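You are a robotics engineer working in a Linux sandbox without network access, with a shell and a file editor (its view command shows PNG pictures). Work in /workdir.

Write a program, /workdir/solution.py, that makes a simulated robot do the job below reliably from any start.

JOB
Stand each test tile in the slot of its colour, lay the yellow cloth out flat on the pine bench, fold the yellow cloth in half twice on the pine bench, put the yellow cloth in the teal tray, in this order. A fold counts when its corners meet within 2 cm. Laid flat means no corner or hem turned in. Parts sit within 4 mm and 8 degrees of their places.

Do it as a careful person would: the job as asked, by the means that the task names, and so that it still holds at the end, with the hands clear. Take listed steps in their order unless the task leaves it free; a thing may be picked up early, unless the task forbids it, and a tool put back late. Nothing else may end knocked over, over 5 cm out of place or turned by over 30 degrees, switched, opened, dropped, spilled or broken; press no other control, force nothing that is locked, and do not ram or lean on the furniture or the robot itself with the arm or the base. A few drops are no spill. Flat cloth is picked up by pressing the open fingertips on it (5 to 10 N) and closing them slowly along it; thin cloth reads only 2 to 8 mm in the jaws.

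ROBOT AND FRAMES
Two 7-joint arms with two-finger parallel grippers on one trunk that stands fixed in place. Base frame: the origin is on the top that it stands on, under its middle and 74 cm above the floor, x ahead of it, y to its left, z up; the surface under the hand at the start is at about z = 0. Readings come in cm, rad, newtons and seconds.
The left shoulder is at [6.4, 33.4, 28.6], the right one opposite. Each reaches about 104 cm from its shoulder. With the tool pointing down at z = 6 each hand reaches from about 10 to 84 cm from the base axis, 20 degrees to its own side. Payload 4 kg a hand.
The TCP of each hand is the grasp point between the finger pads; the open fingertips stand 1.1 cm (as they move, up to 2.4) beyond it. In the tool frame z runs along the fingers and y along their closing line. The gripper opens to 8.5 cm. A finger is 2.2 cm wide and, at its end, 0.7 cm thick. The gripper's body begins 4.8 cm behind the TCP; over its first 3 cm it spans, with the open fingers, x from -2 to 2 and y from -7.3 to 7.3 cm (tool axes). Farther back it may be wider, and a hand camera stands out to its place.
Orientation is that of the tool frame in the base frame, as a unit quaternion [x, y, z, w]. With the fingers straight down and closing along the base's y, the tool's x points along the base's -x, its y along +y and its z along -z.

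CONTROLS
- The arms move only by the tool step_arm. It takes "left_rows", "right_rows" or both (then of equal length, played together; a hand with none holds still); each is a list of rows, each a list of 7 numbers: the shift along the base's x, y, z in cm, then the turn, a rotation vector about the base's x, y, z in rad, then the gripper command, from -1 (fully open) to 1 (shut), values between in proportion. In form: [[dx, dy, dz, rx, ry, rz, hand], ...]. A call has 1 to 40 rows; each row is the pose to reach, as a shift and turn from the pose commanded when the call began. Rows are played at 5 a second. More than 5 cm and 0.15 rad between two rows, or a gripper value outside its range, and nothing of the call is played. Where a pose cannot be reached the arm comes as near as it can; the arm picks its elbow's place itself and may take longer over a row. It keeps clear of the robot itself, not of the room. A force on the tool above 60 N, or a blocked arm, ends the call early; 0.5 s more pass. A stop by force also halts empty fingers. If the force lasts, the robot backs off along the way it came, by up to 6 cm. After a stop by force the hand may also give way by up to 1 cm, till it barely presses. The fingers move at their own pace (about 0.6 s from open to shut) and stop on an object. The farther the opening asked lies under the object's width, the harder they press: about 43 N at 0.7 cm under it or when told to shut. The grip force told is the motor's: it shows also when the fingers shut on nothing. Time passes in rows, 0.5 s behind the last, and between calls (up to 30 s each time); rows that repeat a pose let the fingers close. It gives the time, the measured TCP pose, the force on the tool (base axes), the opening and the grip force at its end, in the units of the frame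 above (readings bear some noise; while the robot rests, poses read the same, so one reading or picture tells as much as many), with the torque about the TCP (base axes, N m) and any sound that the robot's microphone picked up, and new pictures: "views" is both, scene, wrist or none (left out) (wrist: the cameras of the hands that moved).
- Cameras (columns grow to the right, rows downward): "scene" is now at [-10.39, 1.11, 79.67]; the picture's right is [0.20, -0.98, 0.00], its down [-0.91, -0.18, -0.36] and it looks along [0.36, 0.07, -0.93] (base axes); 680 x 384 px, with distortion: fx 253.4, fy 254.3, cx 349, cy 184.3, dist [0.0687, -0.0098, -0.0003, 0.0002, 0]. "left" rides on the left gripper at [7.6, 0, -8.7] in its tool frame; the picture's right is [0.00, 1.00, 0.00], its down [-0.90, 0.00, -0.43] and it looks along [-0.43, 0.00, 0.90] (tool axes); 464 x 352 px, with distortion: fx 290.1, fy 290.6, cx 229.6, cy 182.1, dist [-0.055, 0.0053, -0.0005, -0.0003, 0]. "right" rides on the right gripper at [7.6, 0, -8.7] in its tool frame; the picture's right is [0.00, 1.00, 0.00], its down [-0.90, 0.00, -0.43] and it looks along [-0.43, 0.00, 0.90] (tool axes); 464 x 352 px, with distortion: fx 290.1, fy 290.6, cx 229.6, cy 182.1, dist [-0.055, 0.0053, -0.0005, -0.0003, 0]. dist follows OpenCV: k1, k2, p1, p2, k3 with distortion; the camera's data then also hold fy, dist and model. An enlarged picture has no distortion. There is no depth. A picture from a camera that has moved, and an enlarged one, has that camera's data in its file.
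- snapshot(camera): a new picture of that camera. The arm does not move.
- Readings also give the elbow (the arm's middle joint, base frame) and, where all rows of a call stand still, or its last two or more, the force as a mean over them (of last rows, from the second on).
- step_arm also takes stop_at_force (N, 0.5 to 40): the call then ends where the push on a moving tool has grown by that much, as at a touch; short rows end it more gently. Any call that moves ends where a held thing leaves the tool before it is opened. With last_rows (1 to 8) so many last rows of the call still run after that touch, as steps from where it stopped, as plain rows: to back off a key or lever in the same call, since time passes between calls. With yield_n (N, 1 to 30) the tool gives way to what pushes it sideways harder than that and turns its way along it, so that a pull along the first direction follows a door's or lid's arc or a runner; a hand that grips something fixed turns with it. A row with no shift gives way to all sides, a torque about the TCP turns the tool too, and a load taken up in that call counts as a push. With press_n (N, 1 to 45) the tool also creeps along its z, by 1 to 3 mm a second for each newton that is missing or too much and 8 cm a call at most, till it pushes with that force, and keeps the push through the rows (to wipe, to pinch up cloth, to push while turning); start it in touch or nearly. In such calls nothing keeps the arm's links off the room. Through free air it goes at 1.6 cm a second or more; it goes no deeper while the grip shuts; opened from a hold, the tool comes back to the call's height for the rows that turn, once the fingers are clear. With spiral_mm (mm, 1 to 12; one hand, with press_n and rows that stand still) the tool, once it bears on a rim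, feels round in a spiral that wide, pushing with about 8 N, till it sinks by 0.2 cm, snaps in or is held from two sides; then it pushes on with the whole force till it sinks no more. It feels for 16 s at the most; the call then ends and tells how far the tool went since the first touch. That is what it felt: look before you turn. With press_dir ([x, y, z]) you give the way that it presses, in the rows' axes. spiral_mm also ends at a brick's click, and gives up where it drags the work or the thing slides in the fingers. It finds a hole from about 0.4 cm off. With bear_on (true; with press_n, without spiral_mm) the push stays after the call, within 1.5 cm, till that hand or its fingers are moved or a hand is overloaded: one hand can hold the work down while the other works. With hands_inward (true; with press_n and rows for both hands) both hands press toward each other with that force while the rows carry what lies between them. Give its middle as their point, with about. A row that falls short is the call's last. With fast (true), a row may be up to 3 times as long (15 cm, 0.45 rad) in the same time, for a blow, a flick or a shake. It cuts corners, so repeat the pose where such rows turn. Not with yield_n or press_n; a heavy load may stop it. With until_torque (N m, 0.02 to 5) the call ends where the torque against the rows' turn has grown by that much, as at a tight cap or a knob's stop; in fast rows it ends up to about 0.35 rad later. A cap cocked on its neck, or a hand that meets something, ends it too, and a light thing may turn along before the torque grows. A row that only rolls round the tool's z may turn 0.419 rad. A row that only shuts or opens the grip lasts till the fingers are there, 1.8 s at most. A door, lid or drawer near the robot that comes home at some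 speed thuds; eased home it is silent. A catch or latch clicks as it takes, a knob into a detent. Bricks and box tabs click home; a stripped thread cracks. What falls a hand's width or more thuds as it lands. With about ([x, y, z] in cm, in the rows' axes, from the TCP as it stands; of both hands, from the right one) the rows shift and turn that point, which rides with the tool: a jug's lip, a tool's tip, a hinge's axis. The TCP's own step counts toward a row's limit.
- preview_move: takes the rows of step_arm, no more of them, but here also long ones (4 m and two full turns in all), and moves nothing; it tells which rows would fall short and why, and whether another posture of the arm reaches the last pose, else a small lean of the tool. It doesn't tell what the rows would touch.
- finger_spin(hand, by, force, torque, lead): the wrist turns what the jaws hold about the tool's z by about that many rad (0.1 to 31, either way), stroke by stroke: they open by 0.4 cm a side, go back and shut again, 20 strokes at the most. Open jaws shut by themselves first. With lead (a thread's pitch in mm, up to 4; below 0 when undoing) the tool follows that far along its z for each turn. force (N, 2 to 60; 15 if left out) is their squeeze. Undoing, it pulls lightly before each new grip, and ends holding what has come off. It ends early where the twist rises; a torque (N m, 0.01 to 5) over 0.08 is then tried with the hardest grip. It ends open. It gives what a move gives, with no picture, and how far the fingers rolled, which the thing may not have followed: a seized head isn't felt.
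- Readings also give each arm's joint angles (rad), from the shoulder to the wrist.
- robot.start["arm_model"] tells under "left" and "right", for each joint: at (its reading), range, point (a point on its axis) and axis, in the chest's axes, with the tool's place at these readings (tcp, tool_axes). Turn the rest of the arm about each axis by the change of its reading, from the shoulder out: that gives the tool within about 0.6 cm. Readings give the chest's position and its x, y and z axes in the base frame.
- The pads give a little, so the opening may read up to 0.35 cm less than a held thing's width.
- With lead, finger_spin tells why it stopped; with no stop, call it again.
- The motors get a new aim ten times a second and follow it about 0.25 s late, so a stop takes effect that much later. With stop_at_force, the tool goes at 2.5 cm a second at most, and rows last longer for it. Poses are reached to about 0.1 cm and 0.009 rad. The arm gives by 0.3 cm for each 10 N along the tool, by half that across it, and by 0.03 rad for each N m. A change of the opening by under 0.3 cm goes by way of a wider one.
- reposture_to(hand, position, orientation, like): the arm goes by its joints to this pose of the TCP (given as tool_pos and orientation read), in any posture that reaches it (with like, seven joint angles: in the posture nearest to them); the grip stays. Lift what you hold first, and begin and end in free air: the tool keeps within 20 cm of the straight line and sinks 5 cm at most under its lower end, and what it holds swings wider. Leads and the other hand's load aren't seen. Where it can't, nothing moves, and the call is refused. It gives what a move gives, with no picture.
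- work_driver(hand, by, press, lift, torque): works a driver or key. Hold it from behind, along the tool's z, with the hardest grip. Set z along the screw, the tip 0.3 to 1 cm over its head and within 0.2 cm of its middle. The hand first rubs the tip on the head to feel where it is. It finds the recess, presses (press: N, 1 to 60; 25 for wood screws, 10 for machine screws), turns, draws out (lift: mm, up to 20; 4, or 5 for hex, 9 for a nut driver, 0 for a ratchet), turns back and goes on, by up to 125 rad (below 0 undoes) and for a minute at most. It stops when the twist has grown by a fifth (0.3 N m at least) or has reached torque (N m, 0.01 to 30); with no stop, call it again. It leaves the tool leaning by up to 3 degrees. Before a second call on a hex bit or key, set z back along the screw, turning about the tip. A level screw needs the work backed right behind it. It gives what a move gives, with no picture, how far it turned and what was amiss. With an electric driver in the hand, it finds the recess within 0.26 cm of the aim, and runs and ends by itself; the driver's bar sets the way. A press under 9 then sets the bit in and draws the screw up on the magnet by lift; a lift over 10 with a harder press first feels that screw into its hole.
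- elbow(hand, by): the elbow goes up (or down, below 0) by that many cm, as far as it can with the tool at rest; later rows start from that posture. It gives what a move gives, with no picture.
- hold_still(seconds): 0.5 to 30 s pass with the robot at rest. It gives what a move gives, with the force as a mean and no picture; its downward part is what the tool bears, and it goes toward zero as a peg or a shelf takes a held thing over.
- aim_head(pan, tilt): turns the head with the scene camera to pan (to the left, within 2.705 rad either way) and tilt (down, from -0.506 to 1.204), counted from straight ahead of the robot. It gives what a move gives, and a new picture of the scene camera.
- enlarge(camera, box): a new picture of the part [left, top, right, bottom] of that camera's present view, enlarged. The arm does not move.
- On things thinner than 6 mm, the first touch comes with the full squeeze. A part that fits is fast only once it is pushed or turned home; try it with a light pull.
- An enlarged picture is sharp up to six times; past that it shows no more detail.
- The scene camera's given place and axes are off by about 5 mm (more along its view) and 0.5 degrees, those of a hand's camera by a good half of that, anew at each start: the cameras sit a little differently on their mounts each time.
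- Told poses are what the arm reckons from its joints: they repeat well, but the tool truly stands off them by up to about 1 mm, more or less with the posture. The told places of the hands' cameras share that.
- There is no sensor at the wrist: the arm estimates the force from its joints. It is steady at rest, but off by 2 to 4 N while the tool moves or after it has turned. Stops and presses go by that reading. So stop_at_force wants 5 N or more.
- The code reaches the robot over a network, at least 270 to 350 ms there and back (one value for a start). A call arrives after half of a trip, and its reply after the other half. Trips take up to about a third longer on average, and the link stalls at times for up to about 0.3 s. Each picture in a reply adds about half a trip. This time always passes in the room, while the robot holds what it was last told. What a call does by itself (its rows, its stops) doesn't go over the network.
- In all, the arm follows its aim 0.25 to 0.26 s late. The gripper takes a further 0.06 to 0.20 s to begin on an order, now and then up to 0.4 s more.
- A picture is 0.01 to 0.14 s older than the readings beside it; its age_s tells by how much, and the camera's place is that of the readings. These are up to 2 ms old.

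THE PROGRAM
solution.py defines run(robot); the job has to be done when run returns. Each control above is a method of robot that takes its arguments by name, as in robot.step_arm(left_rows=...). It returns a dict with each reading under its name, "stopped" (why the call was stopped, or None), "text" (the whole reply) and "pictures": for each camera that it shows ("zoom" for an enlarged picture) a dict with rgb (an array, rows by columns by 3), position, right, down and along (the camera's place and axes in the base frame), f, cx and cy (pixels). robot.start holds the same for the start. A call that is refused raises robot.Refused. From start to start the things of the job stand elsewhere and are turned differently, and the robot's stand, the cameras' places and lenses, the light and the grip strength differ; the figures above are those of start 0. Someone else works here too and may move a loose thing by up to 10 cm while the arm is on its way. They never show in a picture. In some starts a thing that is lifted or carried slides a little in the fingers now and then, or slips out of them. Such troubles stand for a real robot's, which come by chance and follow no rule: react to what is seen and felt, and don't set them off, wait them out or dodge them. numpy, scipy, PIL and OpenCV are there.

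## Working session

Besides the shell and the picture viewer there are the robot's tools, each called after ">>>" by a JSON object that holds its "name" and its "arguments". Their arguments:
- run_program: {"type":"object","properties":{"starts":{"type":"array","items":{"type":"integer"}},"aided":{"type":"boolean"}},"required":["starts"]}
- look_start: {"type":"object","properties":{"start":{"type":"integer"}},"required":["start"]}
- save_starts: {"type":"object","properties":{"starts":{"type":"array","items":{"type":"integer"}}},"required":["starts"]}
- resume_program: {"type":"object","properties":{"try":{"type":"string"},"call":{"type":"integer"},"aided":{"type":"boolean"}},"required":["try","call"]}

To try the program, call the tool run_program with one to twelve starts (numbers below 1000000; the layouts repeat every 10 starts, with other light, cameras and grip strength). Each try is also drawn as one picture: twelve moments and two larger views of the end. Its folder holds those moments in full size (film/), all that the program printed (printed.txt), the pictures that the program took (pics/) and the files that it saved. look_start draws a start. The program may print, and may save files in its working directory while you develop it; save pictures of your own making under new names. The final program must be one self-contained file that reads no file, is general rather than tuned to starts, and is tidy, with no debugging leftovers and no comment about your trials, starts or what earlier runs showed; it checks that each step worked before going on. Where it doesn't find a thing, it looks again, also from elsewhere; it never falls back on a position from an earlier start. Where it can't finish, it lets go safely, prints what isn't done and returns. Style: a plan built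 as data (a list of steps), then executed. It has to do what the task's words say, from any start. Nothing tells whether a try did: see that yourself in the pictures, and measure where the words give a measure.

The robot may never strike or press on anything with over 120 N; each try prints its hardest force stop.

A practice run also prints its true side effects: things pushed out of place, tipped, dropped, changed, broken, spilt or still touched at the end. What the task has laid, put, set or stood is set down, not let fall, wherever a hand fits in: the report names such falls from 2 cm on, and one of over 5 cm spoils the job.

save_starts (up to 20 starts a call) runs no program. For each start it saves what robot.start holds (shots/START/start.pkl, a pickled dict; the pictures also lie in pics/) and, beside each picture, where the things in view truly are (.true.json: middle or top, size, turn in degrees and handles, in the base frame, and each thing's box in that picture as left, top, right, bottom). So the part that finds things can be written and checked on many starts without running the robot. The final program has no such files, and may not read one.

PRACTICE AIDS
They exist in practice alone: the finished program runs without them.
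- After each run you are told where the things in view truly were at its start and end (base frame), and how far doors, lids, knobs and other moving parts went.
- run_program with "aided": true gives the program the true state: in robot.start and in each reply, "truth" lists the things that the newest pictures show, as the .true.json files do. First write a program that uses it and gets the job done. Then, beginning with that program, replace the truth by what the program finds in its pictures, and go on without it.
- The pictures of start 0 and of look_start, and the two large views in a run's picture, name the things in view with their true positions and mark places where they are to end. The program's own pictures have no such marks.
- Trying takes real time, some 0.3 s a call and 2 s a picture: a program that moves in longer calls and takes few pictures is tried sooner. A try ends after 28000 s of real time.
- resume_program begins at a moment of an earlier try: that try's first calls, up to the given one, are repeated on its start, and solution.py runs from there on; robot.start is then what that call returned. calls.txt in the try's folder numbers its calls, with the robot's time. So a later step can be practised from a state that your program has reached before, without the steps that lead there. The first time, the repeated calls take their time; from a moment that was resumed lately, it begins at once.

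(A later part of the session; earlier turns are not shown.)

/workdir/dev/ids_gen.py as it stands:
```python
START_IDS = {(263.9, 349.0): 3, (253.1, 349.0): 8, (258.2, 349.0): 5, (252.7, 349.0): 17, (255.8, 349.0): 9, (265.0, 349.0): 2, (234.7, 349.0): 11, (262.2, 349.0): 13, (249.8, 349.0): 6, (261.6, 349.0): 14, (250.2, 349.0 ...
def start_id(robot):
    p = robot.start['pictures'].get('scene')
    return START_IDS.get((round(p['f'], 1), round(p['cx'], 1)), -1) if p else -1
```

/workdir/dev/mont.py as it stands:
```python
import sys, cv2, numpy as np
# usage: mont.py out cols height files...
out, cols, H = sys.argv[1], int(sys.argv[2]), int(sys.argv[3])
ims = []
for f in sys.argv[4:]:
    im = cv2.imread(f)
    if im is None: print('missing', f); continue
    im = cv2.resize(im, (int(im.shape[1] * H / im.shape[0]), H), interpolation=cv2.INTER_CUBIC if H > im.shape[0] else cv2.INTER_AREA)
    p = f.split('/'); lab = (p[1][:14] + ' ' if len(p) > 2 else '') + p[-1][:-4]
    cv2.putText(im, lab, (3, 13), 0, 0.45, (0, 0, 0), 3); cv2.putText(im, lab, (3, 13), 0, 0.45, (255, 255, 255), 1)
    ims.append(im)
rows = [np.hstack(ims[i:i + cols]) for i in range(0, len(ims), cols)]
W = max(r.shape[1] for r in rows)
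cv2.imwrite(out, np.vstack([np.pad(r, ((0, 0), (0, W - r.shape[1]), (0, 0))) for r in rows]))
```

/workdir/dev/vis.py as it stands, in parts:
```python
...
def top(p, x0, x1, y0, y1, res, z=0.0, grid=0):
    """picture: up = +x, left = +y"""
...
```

View /workdir/tmp/a.png

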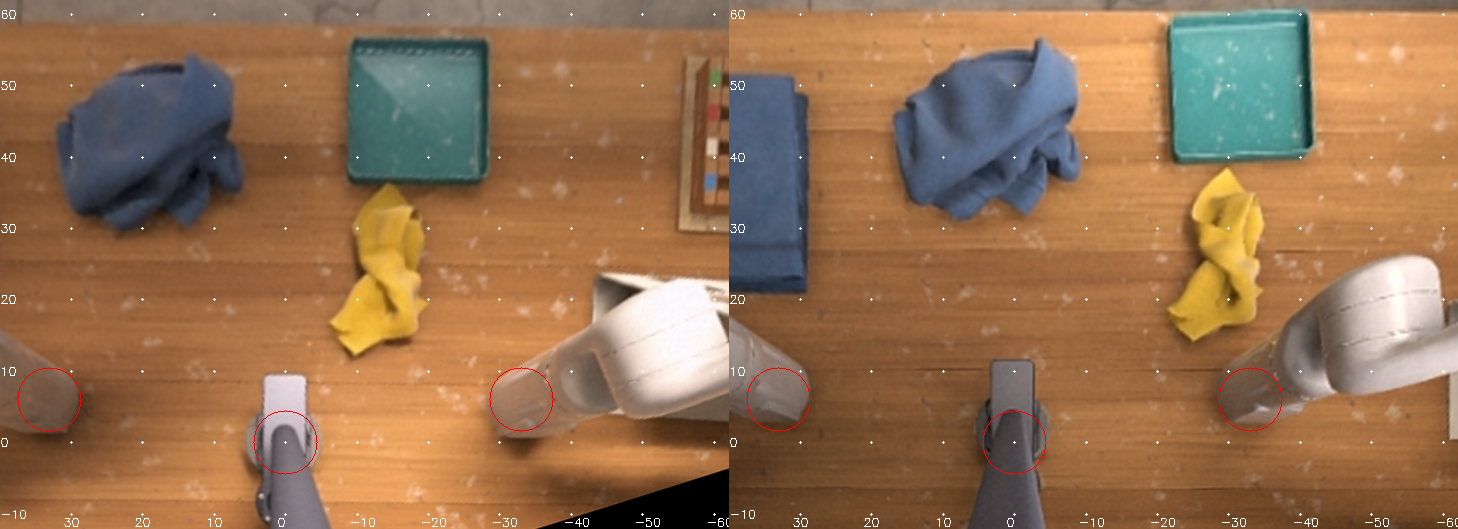

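View /workdir/tmp/b.png

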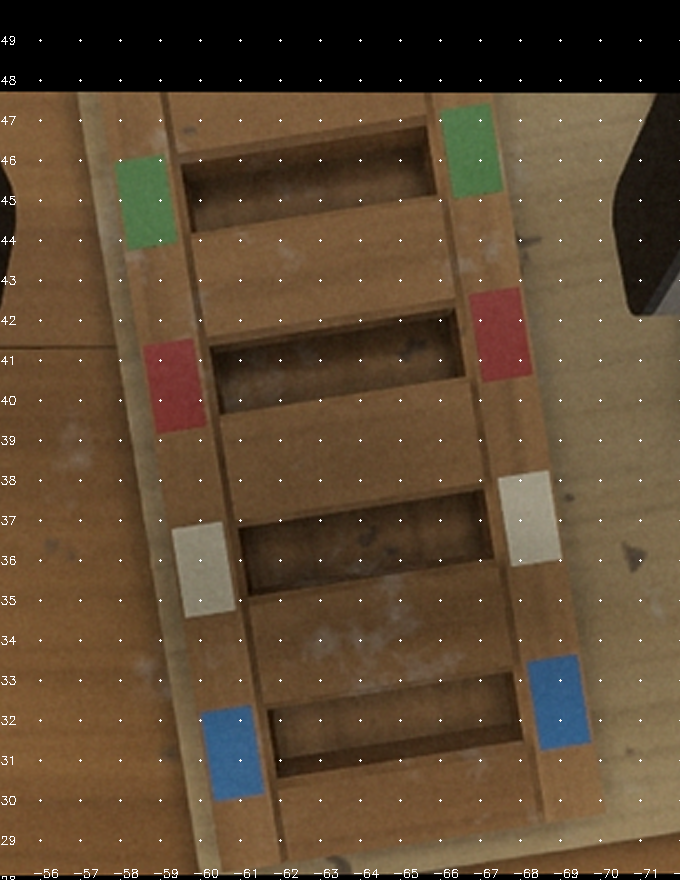

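```bash
cd /workdir
cat > dev/lib.py <<'EOF'
import pickle
import numpy as np, cv2
from scipy.spatial.transform import Rotation as Rot

HANDS = ('left', 'right')
OTHER = {'left': 'right', 'right': 'left'}
SHOULDER = {'left': np.array([6.0, 33.0]), 'right': np.array([6.0, -33.0])}
TIP, OPEN = 2.4, 8.5
DOWN = Rot.from_quat([0, 1, 0, 0])
PI = np.pi

def unit(v): v = np.asarray(v, float); return v / (np.linalg.norm(v) + 1e-12)
def heading(v): return float(np.arctan2(v[1], v[0]))
def toward(a): return np.array([np.cos(a), np.sin(a)])
def perp(v): return np.array([-v[1], v[0]])
def wrap(a, period=2 * PI): return (a + period / 2) % period - period / 2
def dist(a, b): return float(np.linalg.norm(np.asarray(a, float) - b))
def pose(xy, z, yaw=PI, lean=(0, 0), gap=0.0): return np.array([xy[0], xy[1], z, yaw, lean[0], lean[1], gap], float)
def altered(p, xy=None, z=None, yaw=None, lean=None, gap=None):
    p = p.copy()
    for where, v in ((slice(0, 2), xy), (2, z), (3, yaw), (slice(4, 6), lean), (6, gap)):
        if v is not None: p[where] = v
    return p
def rotation(p): return Rot.from_rotvec([-p[5], p[4], 0]) * Rot.from_rotvec([0, 0, p[3]]) * DOWN
def tcp(p): return p[:3] - rotation(p).apply([0, 0, TIP])
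def easy_yaw(h, xy): return heading(np.asarray(xy)[:2] - SHOULDER[h]) + PI

class Rig:
    def __init__(s, robot):
        s.robot, s.state = robot, dict(robot.start)
        s.aim = {}
        for h in HANDS:
            yaw = easy_yaw(h, s.state[h + '_tool_pos']) + s.state[h + '_joint angles'][6] * (1 if h == 'right' else -1)
            s.aim[h] = pose((0, 0), 0, yaw, gap=s.gap(h) if s.gap(h) > 0.9 else 0)
            s.aim[h] = s.measured(h)
    def gap(s, h): return s.state[h + '_finger_gap']
    def force(s, h): return np.array(s.state[h + '_wrist_force'])
    def measured(s, h):
        R = Rot.from_quat(s.state[h + '_orientation']); up = -R.apply([0, 0, 1])
        lean = unit(up[:2]) * np.arccos(np.clip(up[2], -1, 1))
        yaw = (Rot.from_rotvec([lean[1], -lean[0], 0]) * R * DOWN.inv()).as_rotvec()[2]
        at = np.array(s.state[h + '_tool_pos']) - TIP * up
        return pose(at, at[2], s.aim[h][3] + wrap(yaw - s.aim[h][3]), lean, s.aim[h][6])
    def call(s, name, **k):
        r = getattr(s.robot, name)(**k); s.state.update(r)
        if r.get('stopped'): print('STOP', r['t'], r['stopped'])
        return r
    def rows(s, h, poses):
        R0, p0 = rotation(s.aim[h]).inv(), tcp(s.aim[h])
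        return [[*map(float, tcp(p) - p0), *map(float, (rotation(p) * R0).as_rotvec()), float(np.clip(1 - 2 * p[6] / OPEN, -1, 1))] for p in poses]
    def play(s, tracks, **k):
        r = s.call('step_arm', **{h + '_rows': s.rows(h, t) for h, t in tracks.items()}, **k)
        for h, t in tracks.items():
            s.aim[h] = t[-1].copy()
            if r['stopped'] or 'press_n' in k or dist(s.measured(h)[:3], t[-1][:3]) > 1.0:
                if not r['stopped'] and 'press_n' not in k: print('OFF', h, t[-1].round(2), s.measured(h).round(2), r['text'][:200])
                s.aim[h] = s.measured(h)
        return r
    def tracks(s, ways, step=4.0, turn=0.14):
        ways = {h: [s.aim[h]] + list(np.atleast_2d(w)) for h, w in ways.items()}
        tr = {h: [] for h in ways}
        for i in range(max(map(len, ways.values())) - 1):
            legs = {h: (w[min(i, len(w) - 1)], w[min(i + 1, len(w) - 1)]) for h, w in ways.items()}
            n = 1
            for a, b in legs.values():
                n = max(n, dist(a[:3], b[:3]) / step, (abs(b[3] - a[3]) + dist(a[4:6], b[4:6])) / turn)
            n = int(np.ceil(n))
            for h, (a, b) in legs.items(): tr[h] += [a + (b - a) * (j + 1) / n for j in range(n)]
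        return tr
    def move(s, ways, step=4.0, turn=0.14, hold=0, views='none', **k):
        tr = {h: t + t[-1:] * hold for h, t in s.tracks(ways, step, turn).items()}
        while True:
            n = min(40, len(next(iter(tr.values()))))
            while any(abs(p[3] - s.aim[h][3]) + dist(p[4:6], s.aim[h][4:6]) > 2.9 for h, t in tr.items() for p in t[:n]): n -= 1
            last = n == len(next(iter(tr.values())))
            r = s.play({h: t[:n] for h, t in tr.items()}, views=views if last else 'none', **k)
            if last or r['stopped']: return r
            tr = {h: t[n:] for h, t in tr.items()}

def project(p, X):
    d = np.asarray(X, float) - p['position']
    z = d @ np.array(p['along']); x = d @ np.array(p['right']) / z; y = d @ np.array(p['down']) / z
    k1, k2, p1, p2, k3 = p.get('dist', [0] * 5); r2 = x * x + y * y; k = 1 + r2 * (k1 + r2 * (k2 + r2 * k3))
    x, y = x * k + 2 * p1 * x * y + p2 * (r2 + 2 * x * x), y * k + p1 * (r2 + 2 * y * y) + 2 * p2 * x * y
    return np.stack([p['cx'] + p['f'] * x, p['cy'] + p.get('fy', p['f']) * y], -1)

def look_pose(xy, height, yaw=PI, tilt=0.25, gap=OPEN):
    """camera at this height, the spot at picture row ~120"""
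    p = pose((0, 0), 0, yaw, toward(yaw) * tilt, gap); R = rotation(p)
    cam = R.apply([7.6, 0, -8.7 - TIP]); ray = R.apply([-0.24, 0, 0.97])
    p[:3] = np.array([xy[0], xy[1], 0]) + ray / ray[2] * height - cam
    return p

def truth(r, name='yellow cloth'):
    for x in r.get('truth') or []:
        if x['name'] == name: return x
def rep(g, tag, r=None):
    t = truth(r or g.state)
    print(tag, 't', g.state['t'], *[f"{h[0]} {g.measured(h)[:3].round(1)} gap {g.gap(h)} gf {g.state[h + '_grasp_force']}" for h in HANDS], (t['own_corners'], t['lies_open']) if t else '')
def topview(p, name, x0=0, x1=46, y0=-40, y1=24, res=0.125, z=0.1):
    X, Y = np.meshgrid(np.arange(x1, x0, -res), np.arange(y1, y0, -res), indexing='ij')
    uv = project(p, np.dstack([X, Y, np.full_like(X, z)])).astype(np.float32)
    cv2.imwrite(name + '.png', cv2.remap(p['rgb'], uv[..., 0], uv[..., 1], cv2.INTER_CUBIC)[..., ::-1])
def pinch(g, goals, n=7, steps=6, views='none'):
    """goals: hand -> pose with the opening; the hands stand above"""
    low = {h: altered(p, z=0.7 + 1.1 * np.sin(np.linalg.norm(p[4:6]))) for h, p in goals.items()}
    g.move(low, step=2.5, views=views)
    g.play({h: [g.aim[h]] * 5 for h in goals}, press_n=n)
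    tr = {}
    for h, p in goals.items():
        side = toward(p[3] + PI / 2) * 0.02
        tr[h] = [altered(g.aim[h], xy=g.aim[h][:2] + side * (i + 1), gap=p[6] * (1 - (i + 1) / steps)) for i in range(steps)]
        tr[h] += tr[h][-1:] * 2
    r = g.play(tr, press_n=n, views=views); rep(g, 'pinched')
EOF
cat > dev/e4.py <<'EOF'
def run(robot):
    g = Rig(robot); k = start_id(robot); print(k, g.aim)
    xy, yaw, gap = {0: ((14.8, -10.2), PI - 0.25, 4), 2: ((14.3, -10.0), PI - 0.25, 2.8), 3: ((19.9, -18.0), PI / 2, 3), 5: ((24, -14), PI, 4),
                    6: ((29, -14), PI, 5), 7: ((17.5, -8.5), PI, 4), 9: ((32.5, -14.5), PI, 4), 10: ((17, -15), PI - 0.5, 5)}[k]
    g.move({'right': [altered(g.aim['right'], z=36), pose((36, -48), 36, PI, gap=OPEN)], 'left': [pose((32, 0), 34, yaw, gap=gap), pose(xy, 8, yaw, gap=gap)]})
    pinch(g, {'left': pose(xy, 0, yaw, gap=gap)})
    p = g.aim['left']
    g.move({'left': [altered(p, z=10), pose((23, -16), 42, PI)]}, hold=4, views='scene'); rep(g, 'hang')
    t = truth(g.state); drop = 42 - min(c[2] for c in t['own_corners'])
    print('drop', drop)
    g.move({'left': [pose((22, -22), drop + 1), pose((22, -22 + drop * 0.35), drop * 0.7), pose((22, -22 + drop * 0.85), drop * 0.2), pose((22, -22 + drop + 3), 2.0)]}, step=2.5)
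    g.move({'left': altered(g.aim['left'], lean=(0, 0.4)), 'right': look_pose((22, -12), 42)}, views='wrist'); rep(g, 'laid')
    topview(g.state['pictures']['right'], 'top1')
    for name, q in [('par', lambda d: (pose((24, -8 + d / 2), 5), pose((24, -8 - d / 2), 5))),
                    ('out', lambda d: (pose((24, -8 + d / 2), 5, 1.4 * PI), pose((24, -8 - d / 2), 5, .6 * PI))),
                    ('lean', lambda d: (pose((24, -8 + d / 2), 5, PI, (0, .3)), pose((24, -8 - d / 2), 5, PI, (0, -.3))))]:
        if k != 0: break
        for d in (18, 14, 11, 8):
            a, b = q(d)
            r = robot.preview_move(left_rows=g.rows('left', [altered(a, z=20, xy=(24, 10)), a]), right_rows=g.rows('right', [altered(b, z=20, xy=(24, -26)), b]))
            print(name, d, r['text'][:400], [x for x in r if x != 'text'])
EOF
cat dev/lib.py dev/ids_gen.py dev/e4.py > solution.py
```

```text
(no output)
```

>>> {"name": "run_program", "arguments": {"starts": [0,2,3,5,6,7,9,10], "aided": true}}

```text
start 0: the program ran to its end; ended at 35 s after 20 calls; force stops 0; side effects: polish cloth is still touched; picture: runs/006_start0/film.png
truly, at the start (base frame, cm): curing rest middle [38.8, -63.7, 2.3], turned 99.0 degrees; green test tile middle [38.0, -77.0, 3.9], turned 99.0 degrees; red test tile middle [49.1, -75.3, 3.9], turned 99.0 degrees; cream test tile middle [32.5, -77.9, 3.9], turned 99.0 degrees; blue test tile middle [43.6, -76.2, 3.9], turned 99.0 degrees; yellow cloth middle [23.9, -14.1, 1.7], its own corners [[25.1, -12.3, 1.4], [36.3, -14.5, 0.9], [19.9, -20.1, 0.1], [12.4, -9.5, 0.1]], 28% lying open; pine bench top [17.0, -24.2, 0.0], turned -90.0 degrees; linen tray top [46.9, -17.4, 0.4], turned 89.0 degrees; curing leaflet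 middle [3.8, -61.2, 13.3], turned 95.0 degrees; teal tray middle [46.9, -17.4, 1.3], turned 89.0 degrees; curing board middle [39.7, -69.7, 0.5], turned 99.0 degrees; blue work shorts middle [40.1, 16.9, 3.4], its own corners (two of the hem, then the upper outer ends) [[44.7, 15.9, 0.1], [43.8, 28.8, 0.1], [33.4, 28.7, 0.6], [30.8, 13.9, 0.2]], the middle of its top edge [38.1, 24.5, 0.1], 18% lying open
truly, at the end (base frame, cm): curing rest middle [38.8, -63.7, 2.3], turned 99.0 degrees; green test tile middle [38.0, -77.0, 3.9], turned 99.0 degrees; red test tile middle [49.1, -75.3, 3.9], turned 99.0 degrees; cream test tile middle [32.5, -77.9, 3.9], turned 99.0 degrees; blue test tile middle [43.6, -76.2, 3.9], turned 99.0 degrees; yellow cloth middle [26.0, -4.7, 1.5], its own corners [[20.4, -17.1, 0.1], [33.2, -16.5, 1.3], [22.1, 0.0, 0.1], [22.3, -1.7, 0.1]], 30% lying open; pine bench top [17.0, -24.2, 0.0], turned -90.0 degrees; linen tray top [46.9, -17.4, 0.4], turned 89.0 degrees; blue work shorts middle [40.1, 16.9, 3.4], its own corners (two of the hem, then the upper outer ends) [[44.7, 15.9, 0.1], [43.8, 28.8, 0.1], [33.4, 28.7, 0.6], [30.8, 13.9, 0.2]], the middle of its top edge [38.1, 24.5, 0.1], 18% lying open; teal tray middle [46.9, -17.4, 1.3], turned 89.0 degrees
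], 0.3)
par 18 every row is in reach ['stopped', 'every row is in reach', 'truth', 'pictures']
par 14 every row is in reach ['stopped', 'every row is in reach', 'truth', 'pictures']
par 11 right hand would fall short: row 2 (row 2: the arm would meet the other arm; short by 1.2 cm and 0.0 rad; another posture of the arm reaches the last pose) ['stopped', 'right hand would fall short', 'truth', 'pictures']
par 8 left hand would fall short: row 2 (row 2: the arm would meet the other arm; short by 2.0 cm and 0.0 rad; no clear posture reaches the last pose from here; it does with the tool turned by [-0.192, -0.192, -0.017] rad about the base axes)
right hand would fall short: row 2 (row 2: the arm would meet the other arm; short by 3.2 cm and 0.0 rad; another posture of the arm reaches the last pose) ['stopped', 'left hand would fall short', 'right hand would fall short', 'truth', 'pictures']
out 18 every row is in reach ['stopped', 'every row is in reach', 'truth', 'pictures']
out 14 every row is in reach ['stopped', 'every row is in reach', 'truth', 'pictures']
out 11 every row is in reach ['stopped', 'every row is in reach', 'truth', 'pictures']
out 8 every row is in reach ['stopped', 'every row is in reach', 'truth', 'pictures']
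lean 18 right hand would fall short: row 2 (row 2: joint 4 at its end (1 is at the shoulder); short by 7.5 cm and 0.0 rad; no clear posture reaches the last pose from here; it does with the tool turned by [-0.262, 0.0, 0.0] rad about the base axes) ['stopped', 'right hand would fall short', 'truth', 'pictures']
lean 14 right hand would fall short: row 2 (row 2: joint 4 at its end (1 is at the shoulder); short by 7.9 cm and 0.0 rad; no clear posture reaches the last pose from here; it does with the tool turned by [-0.262, 0.0, 0.0] rad about the base axes) ['stopped', 'right hand would fall short', 'truth', 'pictures']
lean 11 right hand would fall short: row 2 (row 2: joint 4 at its end (1 is at the shoulder); short by 8.1 cm and 0.0 rad; no clear posture reaches the last pose from here; it does with the tool turned by [-0.262, 0.0, 0.0] rad about the base axes) ['stopped', 'right hand would fall short', 'truth', 'pictures']
lean 8 right hand would fall short: row 2 (row 2: joint 4 at its end (1 is at the shoulder); short by 7.1 cm and 0.0 rad; no clear posture reaches the last pose from here; it does with the tool turned by [-0.262, 0.0, 0.0] rad about the base axes) ['stopped', 'right hand would fall short', 'truth', 'pictures']

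start 2: the program crashed; ended at 28 s after 8 calls; force stops 0; side effects: none; picture: runs/006_start2/film.png
truly, at the start (base frame, cm): curing rest middle [41.4, -61.9, 2.3], turned 82.0 degrees; green test tile middle [36.8, -74.4, 3.9], turned 82.0 degrees; red test tile middle [47.9, -76.0, 3.9], turned 82.0 degrees; cream test tile middle [31.2, -73.6, 3.9], turned 82.0 degrees; blue test tile middle [42.3, -75.2, 3.9], turned 82.0 degrees; yellow cloth middle [23.9, -14.1, 1.7], its own corners [[25.1, -12.3, 1.4], [36.4, -14.5, 0.9], [19.9, -20.1, 0.1], [12.4, -9.5, 0.1]], 28% lying open; pine bench top [17.0, -24.2, 0.0], turned -90.0 degrees; linen tray top [45.5, -18.0, 0.4], turned 90.0 degrees; curing leaflet middle [10.6, -63.7, 13.3], turned 100.0 degrees; teal tray middle [45.5, -18.0, 1.3], turned 90.0 degrees; blue work shorts middle [40.1, 16.9, 3.4], its own corners (two of the hem, then the upper outer ends) [[44.7, 15.9, 0.1], [43.8, 28.8, 0.1], [33.4, 28.7, 0.6], [30.8, 13.9, 0.2]], the middle of its top edge [38.1, 24.5, 0.1], 18% lying open; curing board middle [40.5, -67.9, 0.5], turned 82.0 degrees
truly, at the end (base frame, cm): curing rest middle [41.4, -61.9, 2.3], turned 82.0 degrees; green test tile middle [36.8, -74.4, 3.9], turned 82.0 degrees; red test tile middle [47.9, -76.0, 3.9], turned 82.0 degrees; cream test tile middle [31.2, -73.6, 3.9], turned 82.0 degrees; blue test tile middle [42.3, -75.2, 3.9], turned 82.0 degrees; yellow cloth middle [23.5, -14.1, 1.6], its own corners [[25.0, -12.3, 1.3], [36.4, -14.2, 0.7], [18.7, -20.5, 0.1], [13.6, -9.7, 0.1]], 28% lying open; pine bench top [17.0, -24.2, 0.0], turned -90.0 degrees; linen tray top [45.5, -18.0, 0.4], turned 90.0 degrees; curing leaflet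 middle [10.6, -63.7, 13.3], turned 100.0 degrees; curing board middle [40.5, -67.9, 0.5], turned 82.0 degrees
2 {'left': array([ 4.58800000e+01, -2.77000000e+00,  3.38600000e+01,  1.99999933e-03,
       -0.00000000e+00, -0.00000000e+00,  8.51000000e+00]), 'right': array([ 1.66352000e+01, -6.62700048e+01,  2.91400048e+01,  1.99999933e-03,
        1.99999733e-03,  1.99999733e-06,  8.51000000e+00])}
pinched t 21.4 l [ 14.3 -10.3   0.2] gap 0.0 gf 2.4 r [ 36.  -47.9  36. ] gap 8.51 gf 0.1 ([[25.0, -12.3, 1.2], [36.4, -14.2, 0.7], [18.7, -20.4, 0.1], [13.6, -10.0, 0.0]], 0.27)
STOP 22.6 stopped in row 3 (left hand): the held thing left the tool; the commanded pose is now the measured one
hang t 22.6 l [ 14.4 -10.3   3.3] gap 0.0 gf 3.3 r [ 36.  -47.9  36. ] gap 8.51 gf 0.1 ([[25.0, -12.3, 1.3], [36.4, -14.2, 0.7], [18.7, -20.5, 0.1], [13.6, -9.7, 0.1]], 0.28)
drop 41.9
OFF left [22.   19.19  4.55  3.14  0.    0.    0.  ] [ 21.54 -21.17  40.58   3.12  -0.    -0.     0.  ] t: 27.4
left_tool_pos: [21.54, -21.18, 42.98]
left_orientation: [1.0, -0.009, 0.001, -0.002]
left_wrist_force: [0.4, -2.1, -3.0]
left_ft_torque: [-0.09, -0.11, 0.22]
left_finger_gap: 0.0
left_grasp_fo
Traceback (most recent call last):
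  File "solution.py", line 129, in run
    g.move({'left': [pose((22, -22), drop + 1), pose((22, -22 + drop * 0.35), drop * 0.7), pose((22, -22 + drop * 0.85), drop * 0.2), pose((22, -22 + drop + 3), 2.0)]}, step=2.5)
    ~~~~~~^^^^^^^^^^^^^^^^^^^^^^^^^^^^^^^^^^^^^^^^^^^^^^^^^^^^^^^^^^^^^^^^^^^^^^^^^^^^^^^^^^^^^^^^^^^^^^^^^^^^^^^^^^^^^^^^^^^^^^^^^^^^^^^^^^^^^^^^^^^^^^^^^^^^^^^^^^^^^^^^^^^^^^^^
  File "solution.py", line 76, in move
    r = s.play({h: t[:n] for h, t in tr.items()}, views=views if last else 'none', **k)
  File "solution.py", line 52, in play
    r = s.call('step_arm', **{h + '_rows': s.rows(h, t) for h, t in tracks.items()}, **k)
  File "solution.py", line 45, in call
    r = getattr(s.robot, name)(**k); s.state.update(r)
Refused: row 1 steps farther than a row can; nothing moved

start 3: the program ran to its end; ended at 27 s after 8 calls; force stops 0; side effects: polish cloth is still touched; picture: runs/006_start3/film.png
truly, at the start (base frame, cm): curing rest middle [42.1, -60.9, 2.3], turned 88.0 degrees; green test tile middle [38.8, -73.8, 3.9], turned 88.0 degrees; red test tile middle [50.0, -74.2, 3.9], turned 88.0 degrees; cream test tile middle [33.2, -73.6, 3.9], turned 88.0 degrees; blue test tile middle [44.4, -74.0, 3.9], turned 88.0 degrees; yellow cloth middle [23.9, -14.1, 1.7], its own corners [[25.1, -12.3, 1.4], [36.3, -14.5, 0.9], [19.9, -20.1, 0.1], [12.4, -9.5, 0.1]], 28% lying open; pine bench top [17.0, -24.2, 0.0], turned -90.0 degrees; linen tray top [47.2, -14.5, 0.4], turned 89.0 degrees; curing leaflet middle [8.7, -62.9, 13.3], turned 109.0 degrees; curing board middle [41.9, -66.9, 0.5], turned 88.0 degrees; teal tray middle [47.2, -14.5, 1.3], turned 89.0 degrees; blue work shorts middle [40.1, 16.9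, 3.4], its own corners (two of the hem, then the upper outer ends) [[44.7, 15.9, 0.1], [43.8, 28.8, 0.1], [33.4, 28.7, 0.6], [30.8, 13.9, 0.2]], the middle of its top edge [38.1, 24.5, 0.1], 18% lying open
truly, at the end (base frame, cm): curing rest middle [42.1, -60.9, 2.3], turned 88.0 degrees; green test tile middle [38.8, -73.8, 3.9], turned 88.0 degrees; red test tile middle [50.0, -74.2, 3.9], turned 88.0 degrees; cream test tile middle [33.2, -73.6, 3.9], turned 88.0 degrees; blue test tile middle [44.4, -74.0, 3.9], turned 88.0 degrees; yellow cloth middle [18.9, -0.7, 1.1], its own corners [[24.7, -16.8, 0.3], [18.9, -1.5, 0.1], [24.9, 12.2, 1.2], [14.4, -7.0, 0.8]], 38% lying open; pine bench top [17.0, -24.2, 0.0], turned -90.0 degrees; linen tray top [47.2, -14.5, 0.4], turned 89.0 degrees; blue work shorts middle [40.1, 16.9, 3.4], its own corners (two of the hem, then the upper outer ends) [[44.7, 15.9, 0.1], [43.8, 28.8, 0.1], [33.4, 28.7, 0.6], [30.8, 13.9, 0.2]], the middle of its top edge [38.1, 24.5, 0.1], 18% lying open; teal tray middle [47.2, -14.5, 1.3], turned 89.0 degrees; curing leaflet middle [8.7, -62.9, 13.3], turned 109.0 degrees
3 {'left': array([ 4.56648000e+01, -5.30000000e+00,  3.39300048e+01,  0.00000000e+00,
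       -1.99999933e-03, -0.00000000e+00,  8.51000000e+00]), 'right': array([ 20.81, -78.16,  24.12,   0.  ,  -0.  ,  -0.  ,   8.51])}
pinched t 14.7 l [ 19.9 -18.2   0.2] gap 0.2 gf 24.9 r [ 36. -48.  36.] gap 8.51 gf 0.0 ([[25.2, -12.1, 1.3], [36.3, -14.3, 0.6], [19.8, -21.0, 0.0], [11.5, -10.0, 0.1]], 0.28)
hang t 19.3 l [ 22.9 -15.8  41.3] gap 0.2 gf 24.6 r [ 36. -48.  36.] gap 8.51 gf 0.0 ([[25.4, -16.9, 11.0], [15.7, -11.9, 22.4], [25.9, -15.8, 41.3], [17.1, -18.4, 19.7]], 0.13)
drop 31.0
OFF right [ 17.07 -12.    29.36   3.14  -0.25   0.     8.5 ] [ 27.39 -31.57  32.99   3.14  -0.11   0.     8.5 ] t: 27.0
left_tool_pos: [21.99, 12.42, 3.7]
left_orientation: [0.999, -0.002, -0.001, 0.054]
left_wrist_force: [3.8, -0.3, -4.7]
left_ft_torque: [0.35, 1.06, -0.12]
left_finger_gap: 0.2
left_grasp_forc
laid t 27.0 l [22.  12.2  1.3] gap 0.2 gf 24.5 r [ 27.4 -31.6  33. ] gap 8.51 gf 0.0 ([[24.7, -16.8, 0.3], [18.9, -1.5, 0.1], [25.0, 12.2, 1.2], [14.4, -7.0, 0.8]], 0.38)

start 5: the program ran to its end; ended at 38 s after 9 calls; force stops 0; side effects: polish cloth is still touched; picture: runs/006_start5/film.png
truly, at the start (base frame, cm): curing rest middle [42.7, -63.4, 2.3], turned 60.0 degrees; green test tile middle [33.7, -73.3, 3.9], turned 60.0 degrees; red test tile middle [43.4, -78.9, 3.9], turned 60.0 degrees; cream test tile middle [28.9, -70.4, 3.9], turned 60.0 degrees; blue test tile middle [38.6, -76.1, 3.9], turned 60.0 degrees; yellow cloth middle [23.9, -14.1, 1.7], its own corners [[25.1, -12.3, 1.4], [36.4, -14.5, 0.9], [19.9, -20.1, 0.1], [12.4, -9.5, 0.1]], 28% lying open; pine bench top [17.0, -24.2, 0.0], turned -90.0 degrees; linen tray top [45.5, -18.0, 0.4], turned 90.0 degrees; curing leaflet middle [9.7, -67.9, 13.3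], turned 94.0 degrees; curing board middle [39.7, -68.6, 0.5], turned 60.0 degrees; teal tray middle [45.5, -18.0, 1.3], turned 90.0 degrees; blue work shorts middle [40.1, 16.9, 3.4], its own corners (two of the hem, then the upper outer ends) [[44.7, 15.9, 0.1], [43.8, 28.8, 0.1], [33.4, 28.7, 0.6], [30.8, 13.9, 0.2]], the middle of its top edge [38.1, 24.5, 0.1], 18% lying open
truly, at the end (base frame, cm): curing rest middle [42.7, -63.4, 2.3], turned 60.0 degrees; yellow cloth middle [20.2, -4.6, 1.3], its own corners [[23.8, -17.4, 0.1], [31.4, -8.9, 0.2], [21.2, -6.0, 0.5], [11.7, -8.1, 0.1]], 34% lying open; pine bench top [17.0, -24.2, 0.0], turned -90.0 degrees; linen tray top [45.5, -18.0, 0.4], turned 90.0 degrees; blue work shorts middle [40.1, 16.9, 3.4], its own corners (two of the hem, then the upper outer ends) [[44.7, 15.9, 0.1], [43.8, 28.8, 0.1], [33.4, 28.7, 0.6], [30.8, 13.9, 0.2]], the middle of its top edge [38.1, 24.5, 0.1], 18% lying open; teal tray middle [45.5, -18.0, 1.3], turned 90.0 degrees
5 {'left': array([45.58, -5.99, 33.9 ,  0.  , -0.  , -0.  ,  8.53]), 'right': array([ 2.05800000e+01, -7.81148000e+01,  2.47400048e+01,  0.00000000e+00,
       -0.00000000e+00,  1.99999933e-03,  8.53000000e+00])}
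pinched t 24.0 l [ 24.1 -14.2   0.6] gap 0.75 gf 19.4 r [ 36. -48.  36.] gap 8.53 gf 0.1 ([[25.0, -12.2, 0.1], [36.4, -12.7, 0.6], [23.4, -20.1, 0.5], [11.6, -10.8, 0.1]], 0.26)
hang t 28.1 l [ 22.8 -15.9  41.7] gap 0.52 gf 9.6 r [ 36. -48.  36.] gap 8.53 gf 0.0 ([[21.1, -21.4, 23.6], [29.5, -14.9, 28.6], [21.5, -20.0, 37.3], [15.3, -10.9, 28.2]], 0.15)
drop 18.4
STOP 37.2 stopped in row 11 (right hand): the arm was blocked (forearm on something outside); the commanded pose is now the measured one
laid t 37.2 l [21.8 -0.4  1.7] gap 0.35 gf 43.6 r [ 20.4 -18.5  30.3] gap 8.53 gf 0.0 ([[23.8, -17.4, 0.1], [31.4, -8.9, 0.2], [21.3, -6.0, 0.5], [11.7, -8.1, 0.1]], 0.34)

start 6: the program ran to its end; ended at 38 s after 9 calls; force stops 0; side effects: polish cloth is still touched; picture: runs/006_start6/film.png
truly, at the start (base frame, cm): curing rest middle [41.9, -60.8, 2.3], turned 88.0 degrees; green test tile middle [38.6, -73.7, 3.9], turned 88.0 degrees; red test tile middle [49.8, -74.1, 3.9], turned 88.0 degrees; cream test tile middle [33.0, -73.5, 3.9], turned 88.0 degrees; blue test tile middle [44.2, -73.9, 3.9], turned 88.0 degrees; yellow cloth middle [23.9, -14.1, 1.7], its own corners [[25.1, -12.3, 1.4], [36.3, -14.5, 0.9], [19.9, -20.1, 0.1], [12.4, -9.5, 0.1]], 28% lying open; pine bench top [17.0, -24.2, 0.0], turned -90.0 degrees; linen tray top [45.5, -18.0, 0.4], turned 90.0 degrees; curing leaflet middle [13.5, -63.6, 13.3], turned 87.0 degrees; teal tray middle [45.5, -18.0, 1.3], turned 90.0 degrees; curing board middle [41.7, -66.8, 0.5], turned 88.0 degrees; blue work shorts middle [40.1, 16.9, 3.4], its own corners (two of the hem, then the upper outer ends) [[44.7, 15.9, 0.1], [43.8, 28.8, 0.1], [33.4, 28.7, 0.6], [30.8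, 13.9, 0.2]], the middle of its top edge [38.1, 24.5, 0.1], 18% lying open
truly, at the end (base frame, cm): curing rest middle [41.9, -60.8, 2.3], turned 88.0 degrees; yellow cloth middle [18.4, -5.9, 1.9], its own corners [[16.7, -3.6, 1.2], [28.2, 1.1, 1.9], [11.7, -12.2, 2.7], [16.8, -16.4, 2.3]], 23% lying open; pine bench top [17.0, -24.2, 0.0], turned -90.0 degrees; linen tray top [45.5, -18.0, 0.4], turned 90.0 degrees; blue work shorts middle [40.1, 16.9, 3.4], its own corners (two of the hem, then the upper outer ends) [[44.7, 15.9, 0.1], [43.8, 28.8, 0.1], [33.4, 28.7, 0.6], [30.8, 13.9, 0.2]], the middle of its top edge [38.1, 24.5, 0.1], 18% lying open; teal tray middle [45.5, -18.0, 1.3], turned 90.0 degrees
6 {'left': array([45.31, -7.77, 30.86,  0.  , -0.  , -0.  ,  8.52]), 'right': array([ 2.05500000e+01, -7.80548000e+01,  2.54100048e+01,  0.00000000e+00,
       -0.00000000e+00,  1.99999933e-03,  8.52000000e+00])}
pinched t 24.6 l [ 29.  -14.1   0.5] gap 0.31 gf 35.4 r [ 36. -48.  36.] gap 8.52 gf 0.0 ([[25.8, -13.3, 2.0], [36.3, -12.1, 1.3], [19.8, -17.9, 0.1], [10.9, -10.6, 0.1]], 0.22)
hang t 28.7 l [ 23.  -16.1  41.9] gap 0.31 gf 36.3 r [ 36. -48.  36.] gap 8.52 gf 0.0 ([[18.3, -14.8, 41.1], [29.8, -12.1, 41.2], [15.0, -21.2, 34.9], [19.4, -15.5, 26.8]], 0.16)
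drop 15.2
STOP 37.5 stopped in row 11 (right hand): the arm was blocked (forearm on something outside); the commanded pose is now the measured one
laid t 37.5 l [22.  -3.5  1.7] gap 0.31 gf 36.1 r [ 20.6 -18.6  30.4] gap 8.52 gf 0.0 ([[16.7, -3.5, 1.2], [28.2, 1.0, 1.9], [11.8, -12.2, 2.6], [16.8, -16.4, 2.3]], 0.23)

start 7: the program ran to its end; ended at 41 s after 9 calls; force stops 0; side effects: polish cloth is still touched; picture: runs/006_start7/film.png
truly, at the start (base frame, cm): curing rest middle [39.8, -63.8, 2.3], turned 96.0 degrees; green test tile middle [38.4, -77.0, 3.9], turned 96.0 degrees; red test tile middle [49.5, -75.8, 3.9], turned 96.0 degrees; cream test tile middle [32.8, -77.6, 3.9], turned 96.0 degrees; blue test tile middle [43.9, -76.4, 3.9], turned 96.0 degrees; yellow cloth middle [23.9, -14.1, 1.7], its own corners [[25.1, -12.3, 1.4], [36.3, -14.5, 0.9], [19.9, -20.1, 0.1], [12.4, -9.5, 0.1]], 28% lying open; pine bench top [17.0, -24.2, 0.0], turned -90.0 degrees; linen tray top [46.8, -17.4, 0.4], turned 92.0 degrees; curing leaflet middle [7.5, -63.2, 13.3], turned 80.0 degrees; teal tray middle [46.8, -17.4, 1.3], turned 92.0 degrees; blue work shorts middle [40.1, 16.9, 3.4], its own corners (two of the hem, then the upper outer ends) [[44.7, 15.9, 0.1], [43.8, 28.8, 0.1], [33.4, 28.7, 0.6], [30.8, 13.9, 0.2]], the middle of its top edge [38.1, 24.5, 0.1], 18% lying open; curing board middle [40.4, -69.7, 0.5], turned 96.0 degrees
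truly, at the end (base frame, cm): curing rest middle [39.8, -63.8, 2.3], turned 96.0 degrees; green test tile middle [38.4, -77.0, 3.9], turned 96.0 degrees; red test tile middle [49.5, -75.8, 3.9], turned 96.0 degrees; cream test tile middle [32.8, -77.6, 3.9], turned 96.0 degrees; blue test tile middle [43.9, -76.4, 3.9], turned 96.0 degrees; yellow cloth middle [25.1, -2.8, 1.1], its own corners [[20.9, -11.0, 0.1], [30.4, -17.7, 0.7], [10.9, -1.1, 0.5], [17.1, 3.6, 0.1]], 45% lying open; pine bench top [17.0, -24.2, 0.0], turned -90.0 degrees; linen tray top [46.8, -17.4, 0.4], turned 92.0 degrees; blue work shorts middle [40.1, 16.9, 3.4], its own corners (two of the hem, then the upper outer ends) [[44.7, 15.9, 0.1], [43.8, 28.8, 0.1], [33.4, 28.7, 0.6], [30.8, 13.9, 0.2]], the middle of its top edge [38.1, 24.5, 0.1], 18% lying open; teal tray middle [46.8, -17.4, 1.3], turned 92.0 degrees
7 {'left': array([45.91, -2.48, 33.91,  0.  , -0.  , -0.  ,  8.53]), 'right': array([ 1.69999952e+01, -6.62448000e+01,  3.03900048e+01, -1.99999933e-03,
        1.99999733e-06,  1.99999733e-03,  8.53000000e+00])}
pinched t 27.6 l [17.5 -8.6  0.2] gap 0.4 gf 3.0 r [ 36. -48.  36.] gap 8.53 gf 0.1 ([[25.0, -12.3, 1.3], [36.3, -14.5, 0.9], [18.8, -19.8, 0.2], [10.5, -11.1, 0.1]], 0.28)
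hang t 31.6 l [ 23.  -16.   41.9] gap 0.2 gf 25.4 r [ 36. -48.  36.] gap 8.53 gf 0.1 ([[22.2, -14.7, 18.2], [28.1, -18.1, 14.5], [16.0, -12.6, 29.2], [19.4, -15.9, 34.1]], 0.15)
drop 27.5
OFF right [ 17.07 -12.    29.36   3.14  -0.25   0.     8.5 ] [ 22.17 -21.89  31.11   3.14  -0.18   0.     8.5 ] t: 40.0
left_tool_pos: [21.98, 9.06, 4.18]
left_orientation: [0.993, 0.002, 0.002, 0.115]
left_wrist_force: [-1.9, -5.5, 3.8]
left_ft_torque: [0.51, -0.1, 0.15]
left_finger_gap: 0.2
left_grasp_force: 
laid t 40.0 l [22.   8.5  1.8] gap 0.2 gf 24.3 r [ 22.2 -21.9  31.1] gap 8.53 gf 0.1 ([[20.9, -11.0, 0.1], [30.4, -17.7, 0.7], [10.9, -1.1, 0.5], [17.1, 3.6, 0.1]], 0.45)

start 9: the program ran to its end; ended at 37 s after 9 calls; force stops 0; side effects: polish cloth is still touched; picture: runs/006_start9/film.png
truly, at the start (base frame, cm): curing rest middle [38.6, -63.2, 2.3], turned 84.0 degrees; green test tile middle [34.3, -75.8, 3.9], turned 84.0 degrees; red test tile middle [45.5, -77.1, 3.9], turned 84.0 degrees; cream test tile middle [28.8, -75.2, 3.9], turned 84.0 degrees; blue test tile middle [39.9, -76.4, 3.9], turned 84.0 degrees; yellow cloth middle [23.9, -14.1, 1.7], its own corners [[25.1, -12.3, 1.4], [36.3, -14.5, 0.9], [19.9, -20.1, 0.1], [12.4, -9.5, 0.1]], 28% lying open; pine bench top [17.0, -24.2, 0.0], turned -90.0 degrees; linen tray top [46.8, -18.6, 0.4], turned 92.0 degrees; curing leaflet middle [1.5, -63.5, 13.3], turned 71.0 degrees; teal tray middle [46.8, -18.6, 1.3], turned 92.0 degrees; curing board middle [37.9, -69.2, 0.5], turned 84.0 degrees; blue work shorts middle [40.1, 16.9, 3.4], its own corners (two of the hem, then the upper outer ends) [[44.7, 15.9, 0.1], [43.8, 28.8, 0.1], [33.4, 28.7, 0.6], [30.8, 13.9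, 0.2]], the middle of its top edge [38.1, 24.5, 0.1], 18% lying open
truly, at the end (base frame, cm): curing rest middle [38.6, -63.2, 2.3], turned 84.0 degrees; green test tile middle [34.3, -75.8, 3.9], turned 84.0 degrees; red test tile middle [45.5, -77.1, 3.9], turned 84.0 degrees; cream test tile middle [28.8, -75.2, 3.9], turned 84.0 degrees; blue test tile middle [39.9, -76.4, 3.9], turned 84.0 degrees; yellow cloth middle [19.9, -2.6, 1.3], its own corners [[27.7, -7.8, 0.1], [22.6, 4.5, 0.3], [18.5, -2.4, 0.3], [19.4, -18.8, 0.1]], 38% lying open; pine bench top [17.0, -24.2, 0.0], turned -90.0 degrees; linen tray top [46.8, -18.6, 0.4], turned 92.0 degrees; blue work shorts middle [40.1, 16.9, 3.4], its own corners (two of the hem, then the upper outer ends) [[44.7, 15.9, 0.1], [43.8, 28.8, 0.1], [33.4, 28.7, 0.6], [30.8, 13.9, 0.2]], the middle of its top edge [38.1, 24.5, 0.1], 18% lying open; teal tray middle [46.8, -18.6, 1.3], turned 92.0 degrees
9 {'left': array([45.61, -5.88, 33.88,  0.  , -0.  , -0.  ,  8.53]), 'right': array([ 17.08, -66.23,  30.18,   0.  ,  -0.  ,  -0.  ,   8.53])}
pinched t 23.7 l [ 32.6 -14.8   0.2] gap 0.17 gf 30.2 r [ 36. -48.  36.] gap 8.53 gf 0.1 ([[24.7, -11.9, 1.4], [36.1, -14.3, 0.6], [19.8, -20.2, 0.1], [12.3, -9.5, 0.1]], 0.26)
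hang t 27.8 l [ 22.9 -15.8  41.6] gap 0.17 gf 29.9 r [ 36. -48.  36.] gap 8.53 gf 0.1 ([[25.1, -19.8, 26.1], [22.1, -12.0, 38.0], [21.5, -10.1, 24.2], [20.8, -16.1, 15.7]], 0.12)
drop 26.3
OFF right [ 17.07 -12.    29.36   3.14  -0.25   0.     8.5 ] [ 20.43 -18.58  30.58   3.14  -0.21   0.     8.5 ] t: 36.5
left_tool_pos: [21.96, 8.09, 3.98]
left_orientation: [0.992, -0.001, -0.004, 0.128]
left_wrist_force: [3.8, -4.2, 0.2]
left_ft_torque: [0.8, 0.99, -0.34]
left_finger_gap: 0.17
left_grasp_force
laid t 36.5 l [21.9  7.5  1.7] gap 0.17 gf 30.5 r [ 20.4 -18.6  30.6] gap 8.53 gf 0.1 ([[27.7, -7.8, 0.1], [22.6, 4.5, 0.3], [18.5, -2.4, 0.3], [19.4, -18.8, 0.1]], 0.38)

start 10: the program ran to its end; ended at 31 s after 8 calls; force stops 0; side effects: polish cloth is still touched; picture: runs/006_start10/film.png
truly, at the start (base frame, cm): curing rest middle [38.8, -63.7, 2.3], turned 99.0 degrees; green test tile middle [38.0, -77.0, 3.9], turned 99.0 degrees; red test tile middle [49.1, -75.3, 3.9], turned 99.0 degrees; cream test tile middle [32.5, -77.9, 3.9], turned 99.0 degrees; blue test tile middle [43.6, -76.2, 3.9], turned 99.0 degrees; yellow cloth middle [23.9, -14.1, 1.7], its own corners [[25.1, -12.3, 1.4], [36.3, -14.5, 0.9], [19.9, -20.1, 0.1], [12.4, -9.5, 0.1]], 28% lying open; pine bench top [17.0, -24.2, 0.0], turned -90.0 degrees; linen tray top [46.9, -17.4, 0.4], turned 89.0 degrees; curing leaflet middle [3.8, -61.2, 13.3], turned 95.0 degrees; blue work shorts middle [40.1, 16.9, 3.4], its own corners (two of the hem, then the upper outer ends) [[44.7, 15.9, 0.1], [43.8, 28.8, 0.1], [33.4, 28.7, 0.6], [30.8, 13.9, 0.2]], the middle of its top edge [38.1, 24.5, 0.1], 18% lying open; teal tray middle [46.9, -17.4, 1.3], turned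 89.0 degrees; curing board middle [39.7, -69.7, 0.5], turned 99.0 degrees
truly, at the end (base frame, cm): yellow cloth middle [23.5, -5.7, 1.6], its own corners [[16.4, -16.8, 0.3], [25.3, -11.3, 0.1], [22.4, -2.5, 3.1], [19.7, -4.7, 1.8]], 31% lying open; pine bench top [17.0, -24.2, 0.0], turned -90.0 degrees; linen tray top [46.9, -17.4, 0.4], turned 89.0 degrees; blue work shorts middle [40.1, 16.9, 3.4], its own corners (two of the hem, then the upper outer ends) [[44.7, 15.9, 0.1], [43.8, 28.8, 0.1], [33.4, 28.7, 0.6], [30.8, 13.9, 0.2]], the middle of its top edge [38.1, 24.5, 0.1], 18% lying open; teal tray middle [46.9, -17.4, 1.3], turned 89.0 degrees
10 {'left': array([45.92, -2.18, 33.87,  0.  , -0.  , -0.  ,  8.53]), 'right': array([ 16.73, -66.29,  30.93,   0.  ,  -0.  ,  -0.  ,   8.53])}
pinched t 16.7 l [ 17.1 -15.2   0.3] gap 0.8 gf 15.2 r [ 36. -48.  36.] gap 8.53 gf 0.1 ([[24.5, -12.8, 1.1], [35.6, -13.3, 0.9], [16.8, -19.1, 0.2], [10.3, -11.7, 0.1]], 0.25)
hang t 20.8 l [ 22.8 -15.9  41.6] gap 0.24 gf 4.5 r [ 36. -48.  36.] gap 8.53 gf 0.1 ([[21.4, -16.0, 23.1], [26.8, -9.5, 24.4], [23.3, -19.0, 41.5], [18.5, -20.0, 38.8]], 0.13)
drop 18.9
STOP 30.6 stopped in row 11 (right hand): the arm was blocked (upper arm on something outside); the commanded pose is now the measured one
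laid t 30.6 l [21.9  0.1  1.7] gap 0.24 gf 4.6 r [ 18.4 -14.3  29.6] gap 8.53 gf 0.0 ([[16.4, -16.8, 0.3], [25.3, -11.3, 0.1], [22.4, -2.5, 3.1], [19.7, -4.7, 1.8]], 0.31)
```

```bash
cd /workdir; python3 dev/mont.py tmp/a.png 3 368 $(for s in 0 2 3 5 6 7 9 10; do ls runs/006_start$s/top1.png; done); tail -n 30 runs/006_start0/printed.txt | cut -c1-500
```

```text
0 {'left': array([45.86, -3.  , 33.91,  0.  , -0.  , -0.  ,  8.52]), 'right': array([ 1.69048048e+01, -6.62747952e+01,  2.91400096e+01,  1.99999933e-03,
       -2.00199666e-03,  1.99799667e-03,  8.52000000e+00])}
pinched t 17.6 l [ 14.8 -10.4   0.2] gap 0.17 gf 43.2 r [ 36. -48.  36.] gap 8.52 gf 0.1 ([[25.1, -12.3, 1.4], [36.3, -14.5, 0.9], [18.1, -20.1, 0.1], [10.7, -12.1, 0.1]], 0.27)
hang t 21.6 l [ 23.  -15.8  41.7] gap 0.17 gf 42.0 r [ 36. -48.  36.] gap 8.52 gf 0.2 ([[22.6, -17.5, 16.1], [28.8, -18.8, 15.9], [21.4, -15.6, 31.9], [20.5, -15.4, 31.7]], 0.14)
drop 26.1
OFF right [ 17.07 -12.    29.36   3.14  -0.25   0.     8.5 ] [ 20.43 -18.54  30.57   3.14  -0.21   0.     8.5 ] t: 30.4
left_tool_pos: [21.95, 7.82, 3.98]
left_orientation: [0.991, 0.0, -0.002, 0.134]
left_wrist_force: [-3.6, -2.1, -1.3]
left_ft_torque: [0.01, -0.68, 0.1]
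left_finger_gap: 0.17
left_grasp_force:
laid t 30.4 l [21.9  7.2  1.7] gap 0.17 gf 42.7 r [ 20.4 -18.5  30.6] gap 8.52 gf 0.1 ([[20.4, -17.1, 0.1], [33.2, -16.5, 1.3], [22.1, 0.0, 0.1], [22.3, -1.7, 0.1]], 0.3)
par 18 every row is in reach ['stopped', 'every row is in reach', 'truth', 'pictures']
par 14 every row is in reach ['stopped', 'every row is in reach', 'truth', 'pictures']
par 11 right hand would fall short: row 2 (row 2: the arm would meet the other arm; short by 1.2 cm and 0.0 rad; another posture of the arm reaches the last pose) ['stopped', 'right hand would fall short', 'truth', 'pictures']
par 8 left hand would fall short: row 2 (row 2: the arm would meet the other arm; short by 2.0 cm and 0.0 rad; no clear posture reaches the last pose from here; it does with the tool turned by [-0.192, -0.192, -0.017] rad about the base axes)
right hand would fall short: row 2 (row 2: the arm would meet the other arm; short by 3.2 cm and 0.0 rad; another posture of the arm reaches the last pose) ['stopped', 'left hand would fall short', 'right hand would fall short', 'truth', 'pictures']
out 18 every row is in reach ['stopped', 'every row is in reach', 'truth', 'pictures']
out 14 every row is in reach ['stopped', 'every row is in reach', 'truth', 'pictures']
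out 11 every row is in reach ['stopped', 'every row is in reach', 'truth', 'pictures']
out 8 every row is in reach ['stopped', 'every row is in reach', 'truth', 'pictures']
lean 18 right hand would fall short: row 2 (row 2: joint 4 at its end (1 is at the shoulder); short by 7.5 cm and 0.0 rad; no clear posture reaches the last pose from here; it does with the tool turned by [-0.262, 0.0, 0.0] rad about the base axes) ['stopped', 'right hand would fall short', 'truth', 'pictures']
lean 14 right hand would fall short: row 2 (row 2: joint 4 at its end (1 is at the shoulder); short by 7.9 cm and 0.0 rad; no clear posture reaches the last pose from here; it does with the tool turned by [-0.262, 0.0, 0.0] rad about the base axes) ['stopped', 'right hand would fall short', 'truth', 'pictures']
lean 11 right hand would fall short: row 2 (row 2: joint 4 at its end (1 is at the shoulder); short by 8.1 cm and 0.0 rad; no clear posture reaches the last pose from here; it does with the tool turned by [-0.262, 0.0, 0.0] rad about the base axes) ['stopped', 'right hand would fall short', 'truth', 'pictures']
lean 8 right hand would fall short: row 2 (row 2: joint 4 at its end (1 is at the shoulder); short by 7.1 cm and 0.0 rad; no clear posture reaches the last pose from here; it does with the tool turned by [-0.262, 0.0, 0.0] rad about the base axes) ['stopped', 'right hand would fall short', 'truth', 'pictures']ls: cannot access 'runs/006_start2/top1.png': No such file or directory
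```

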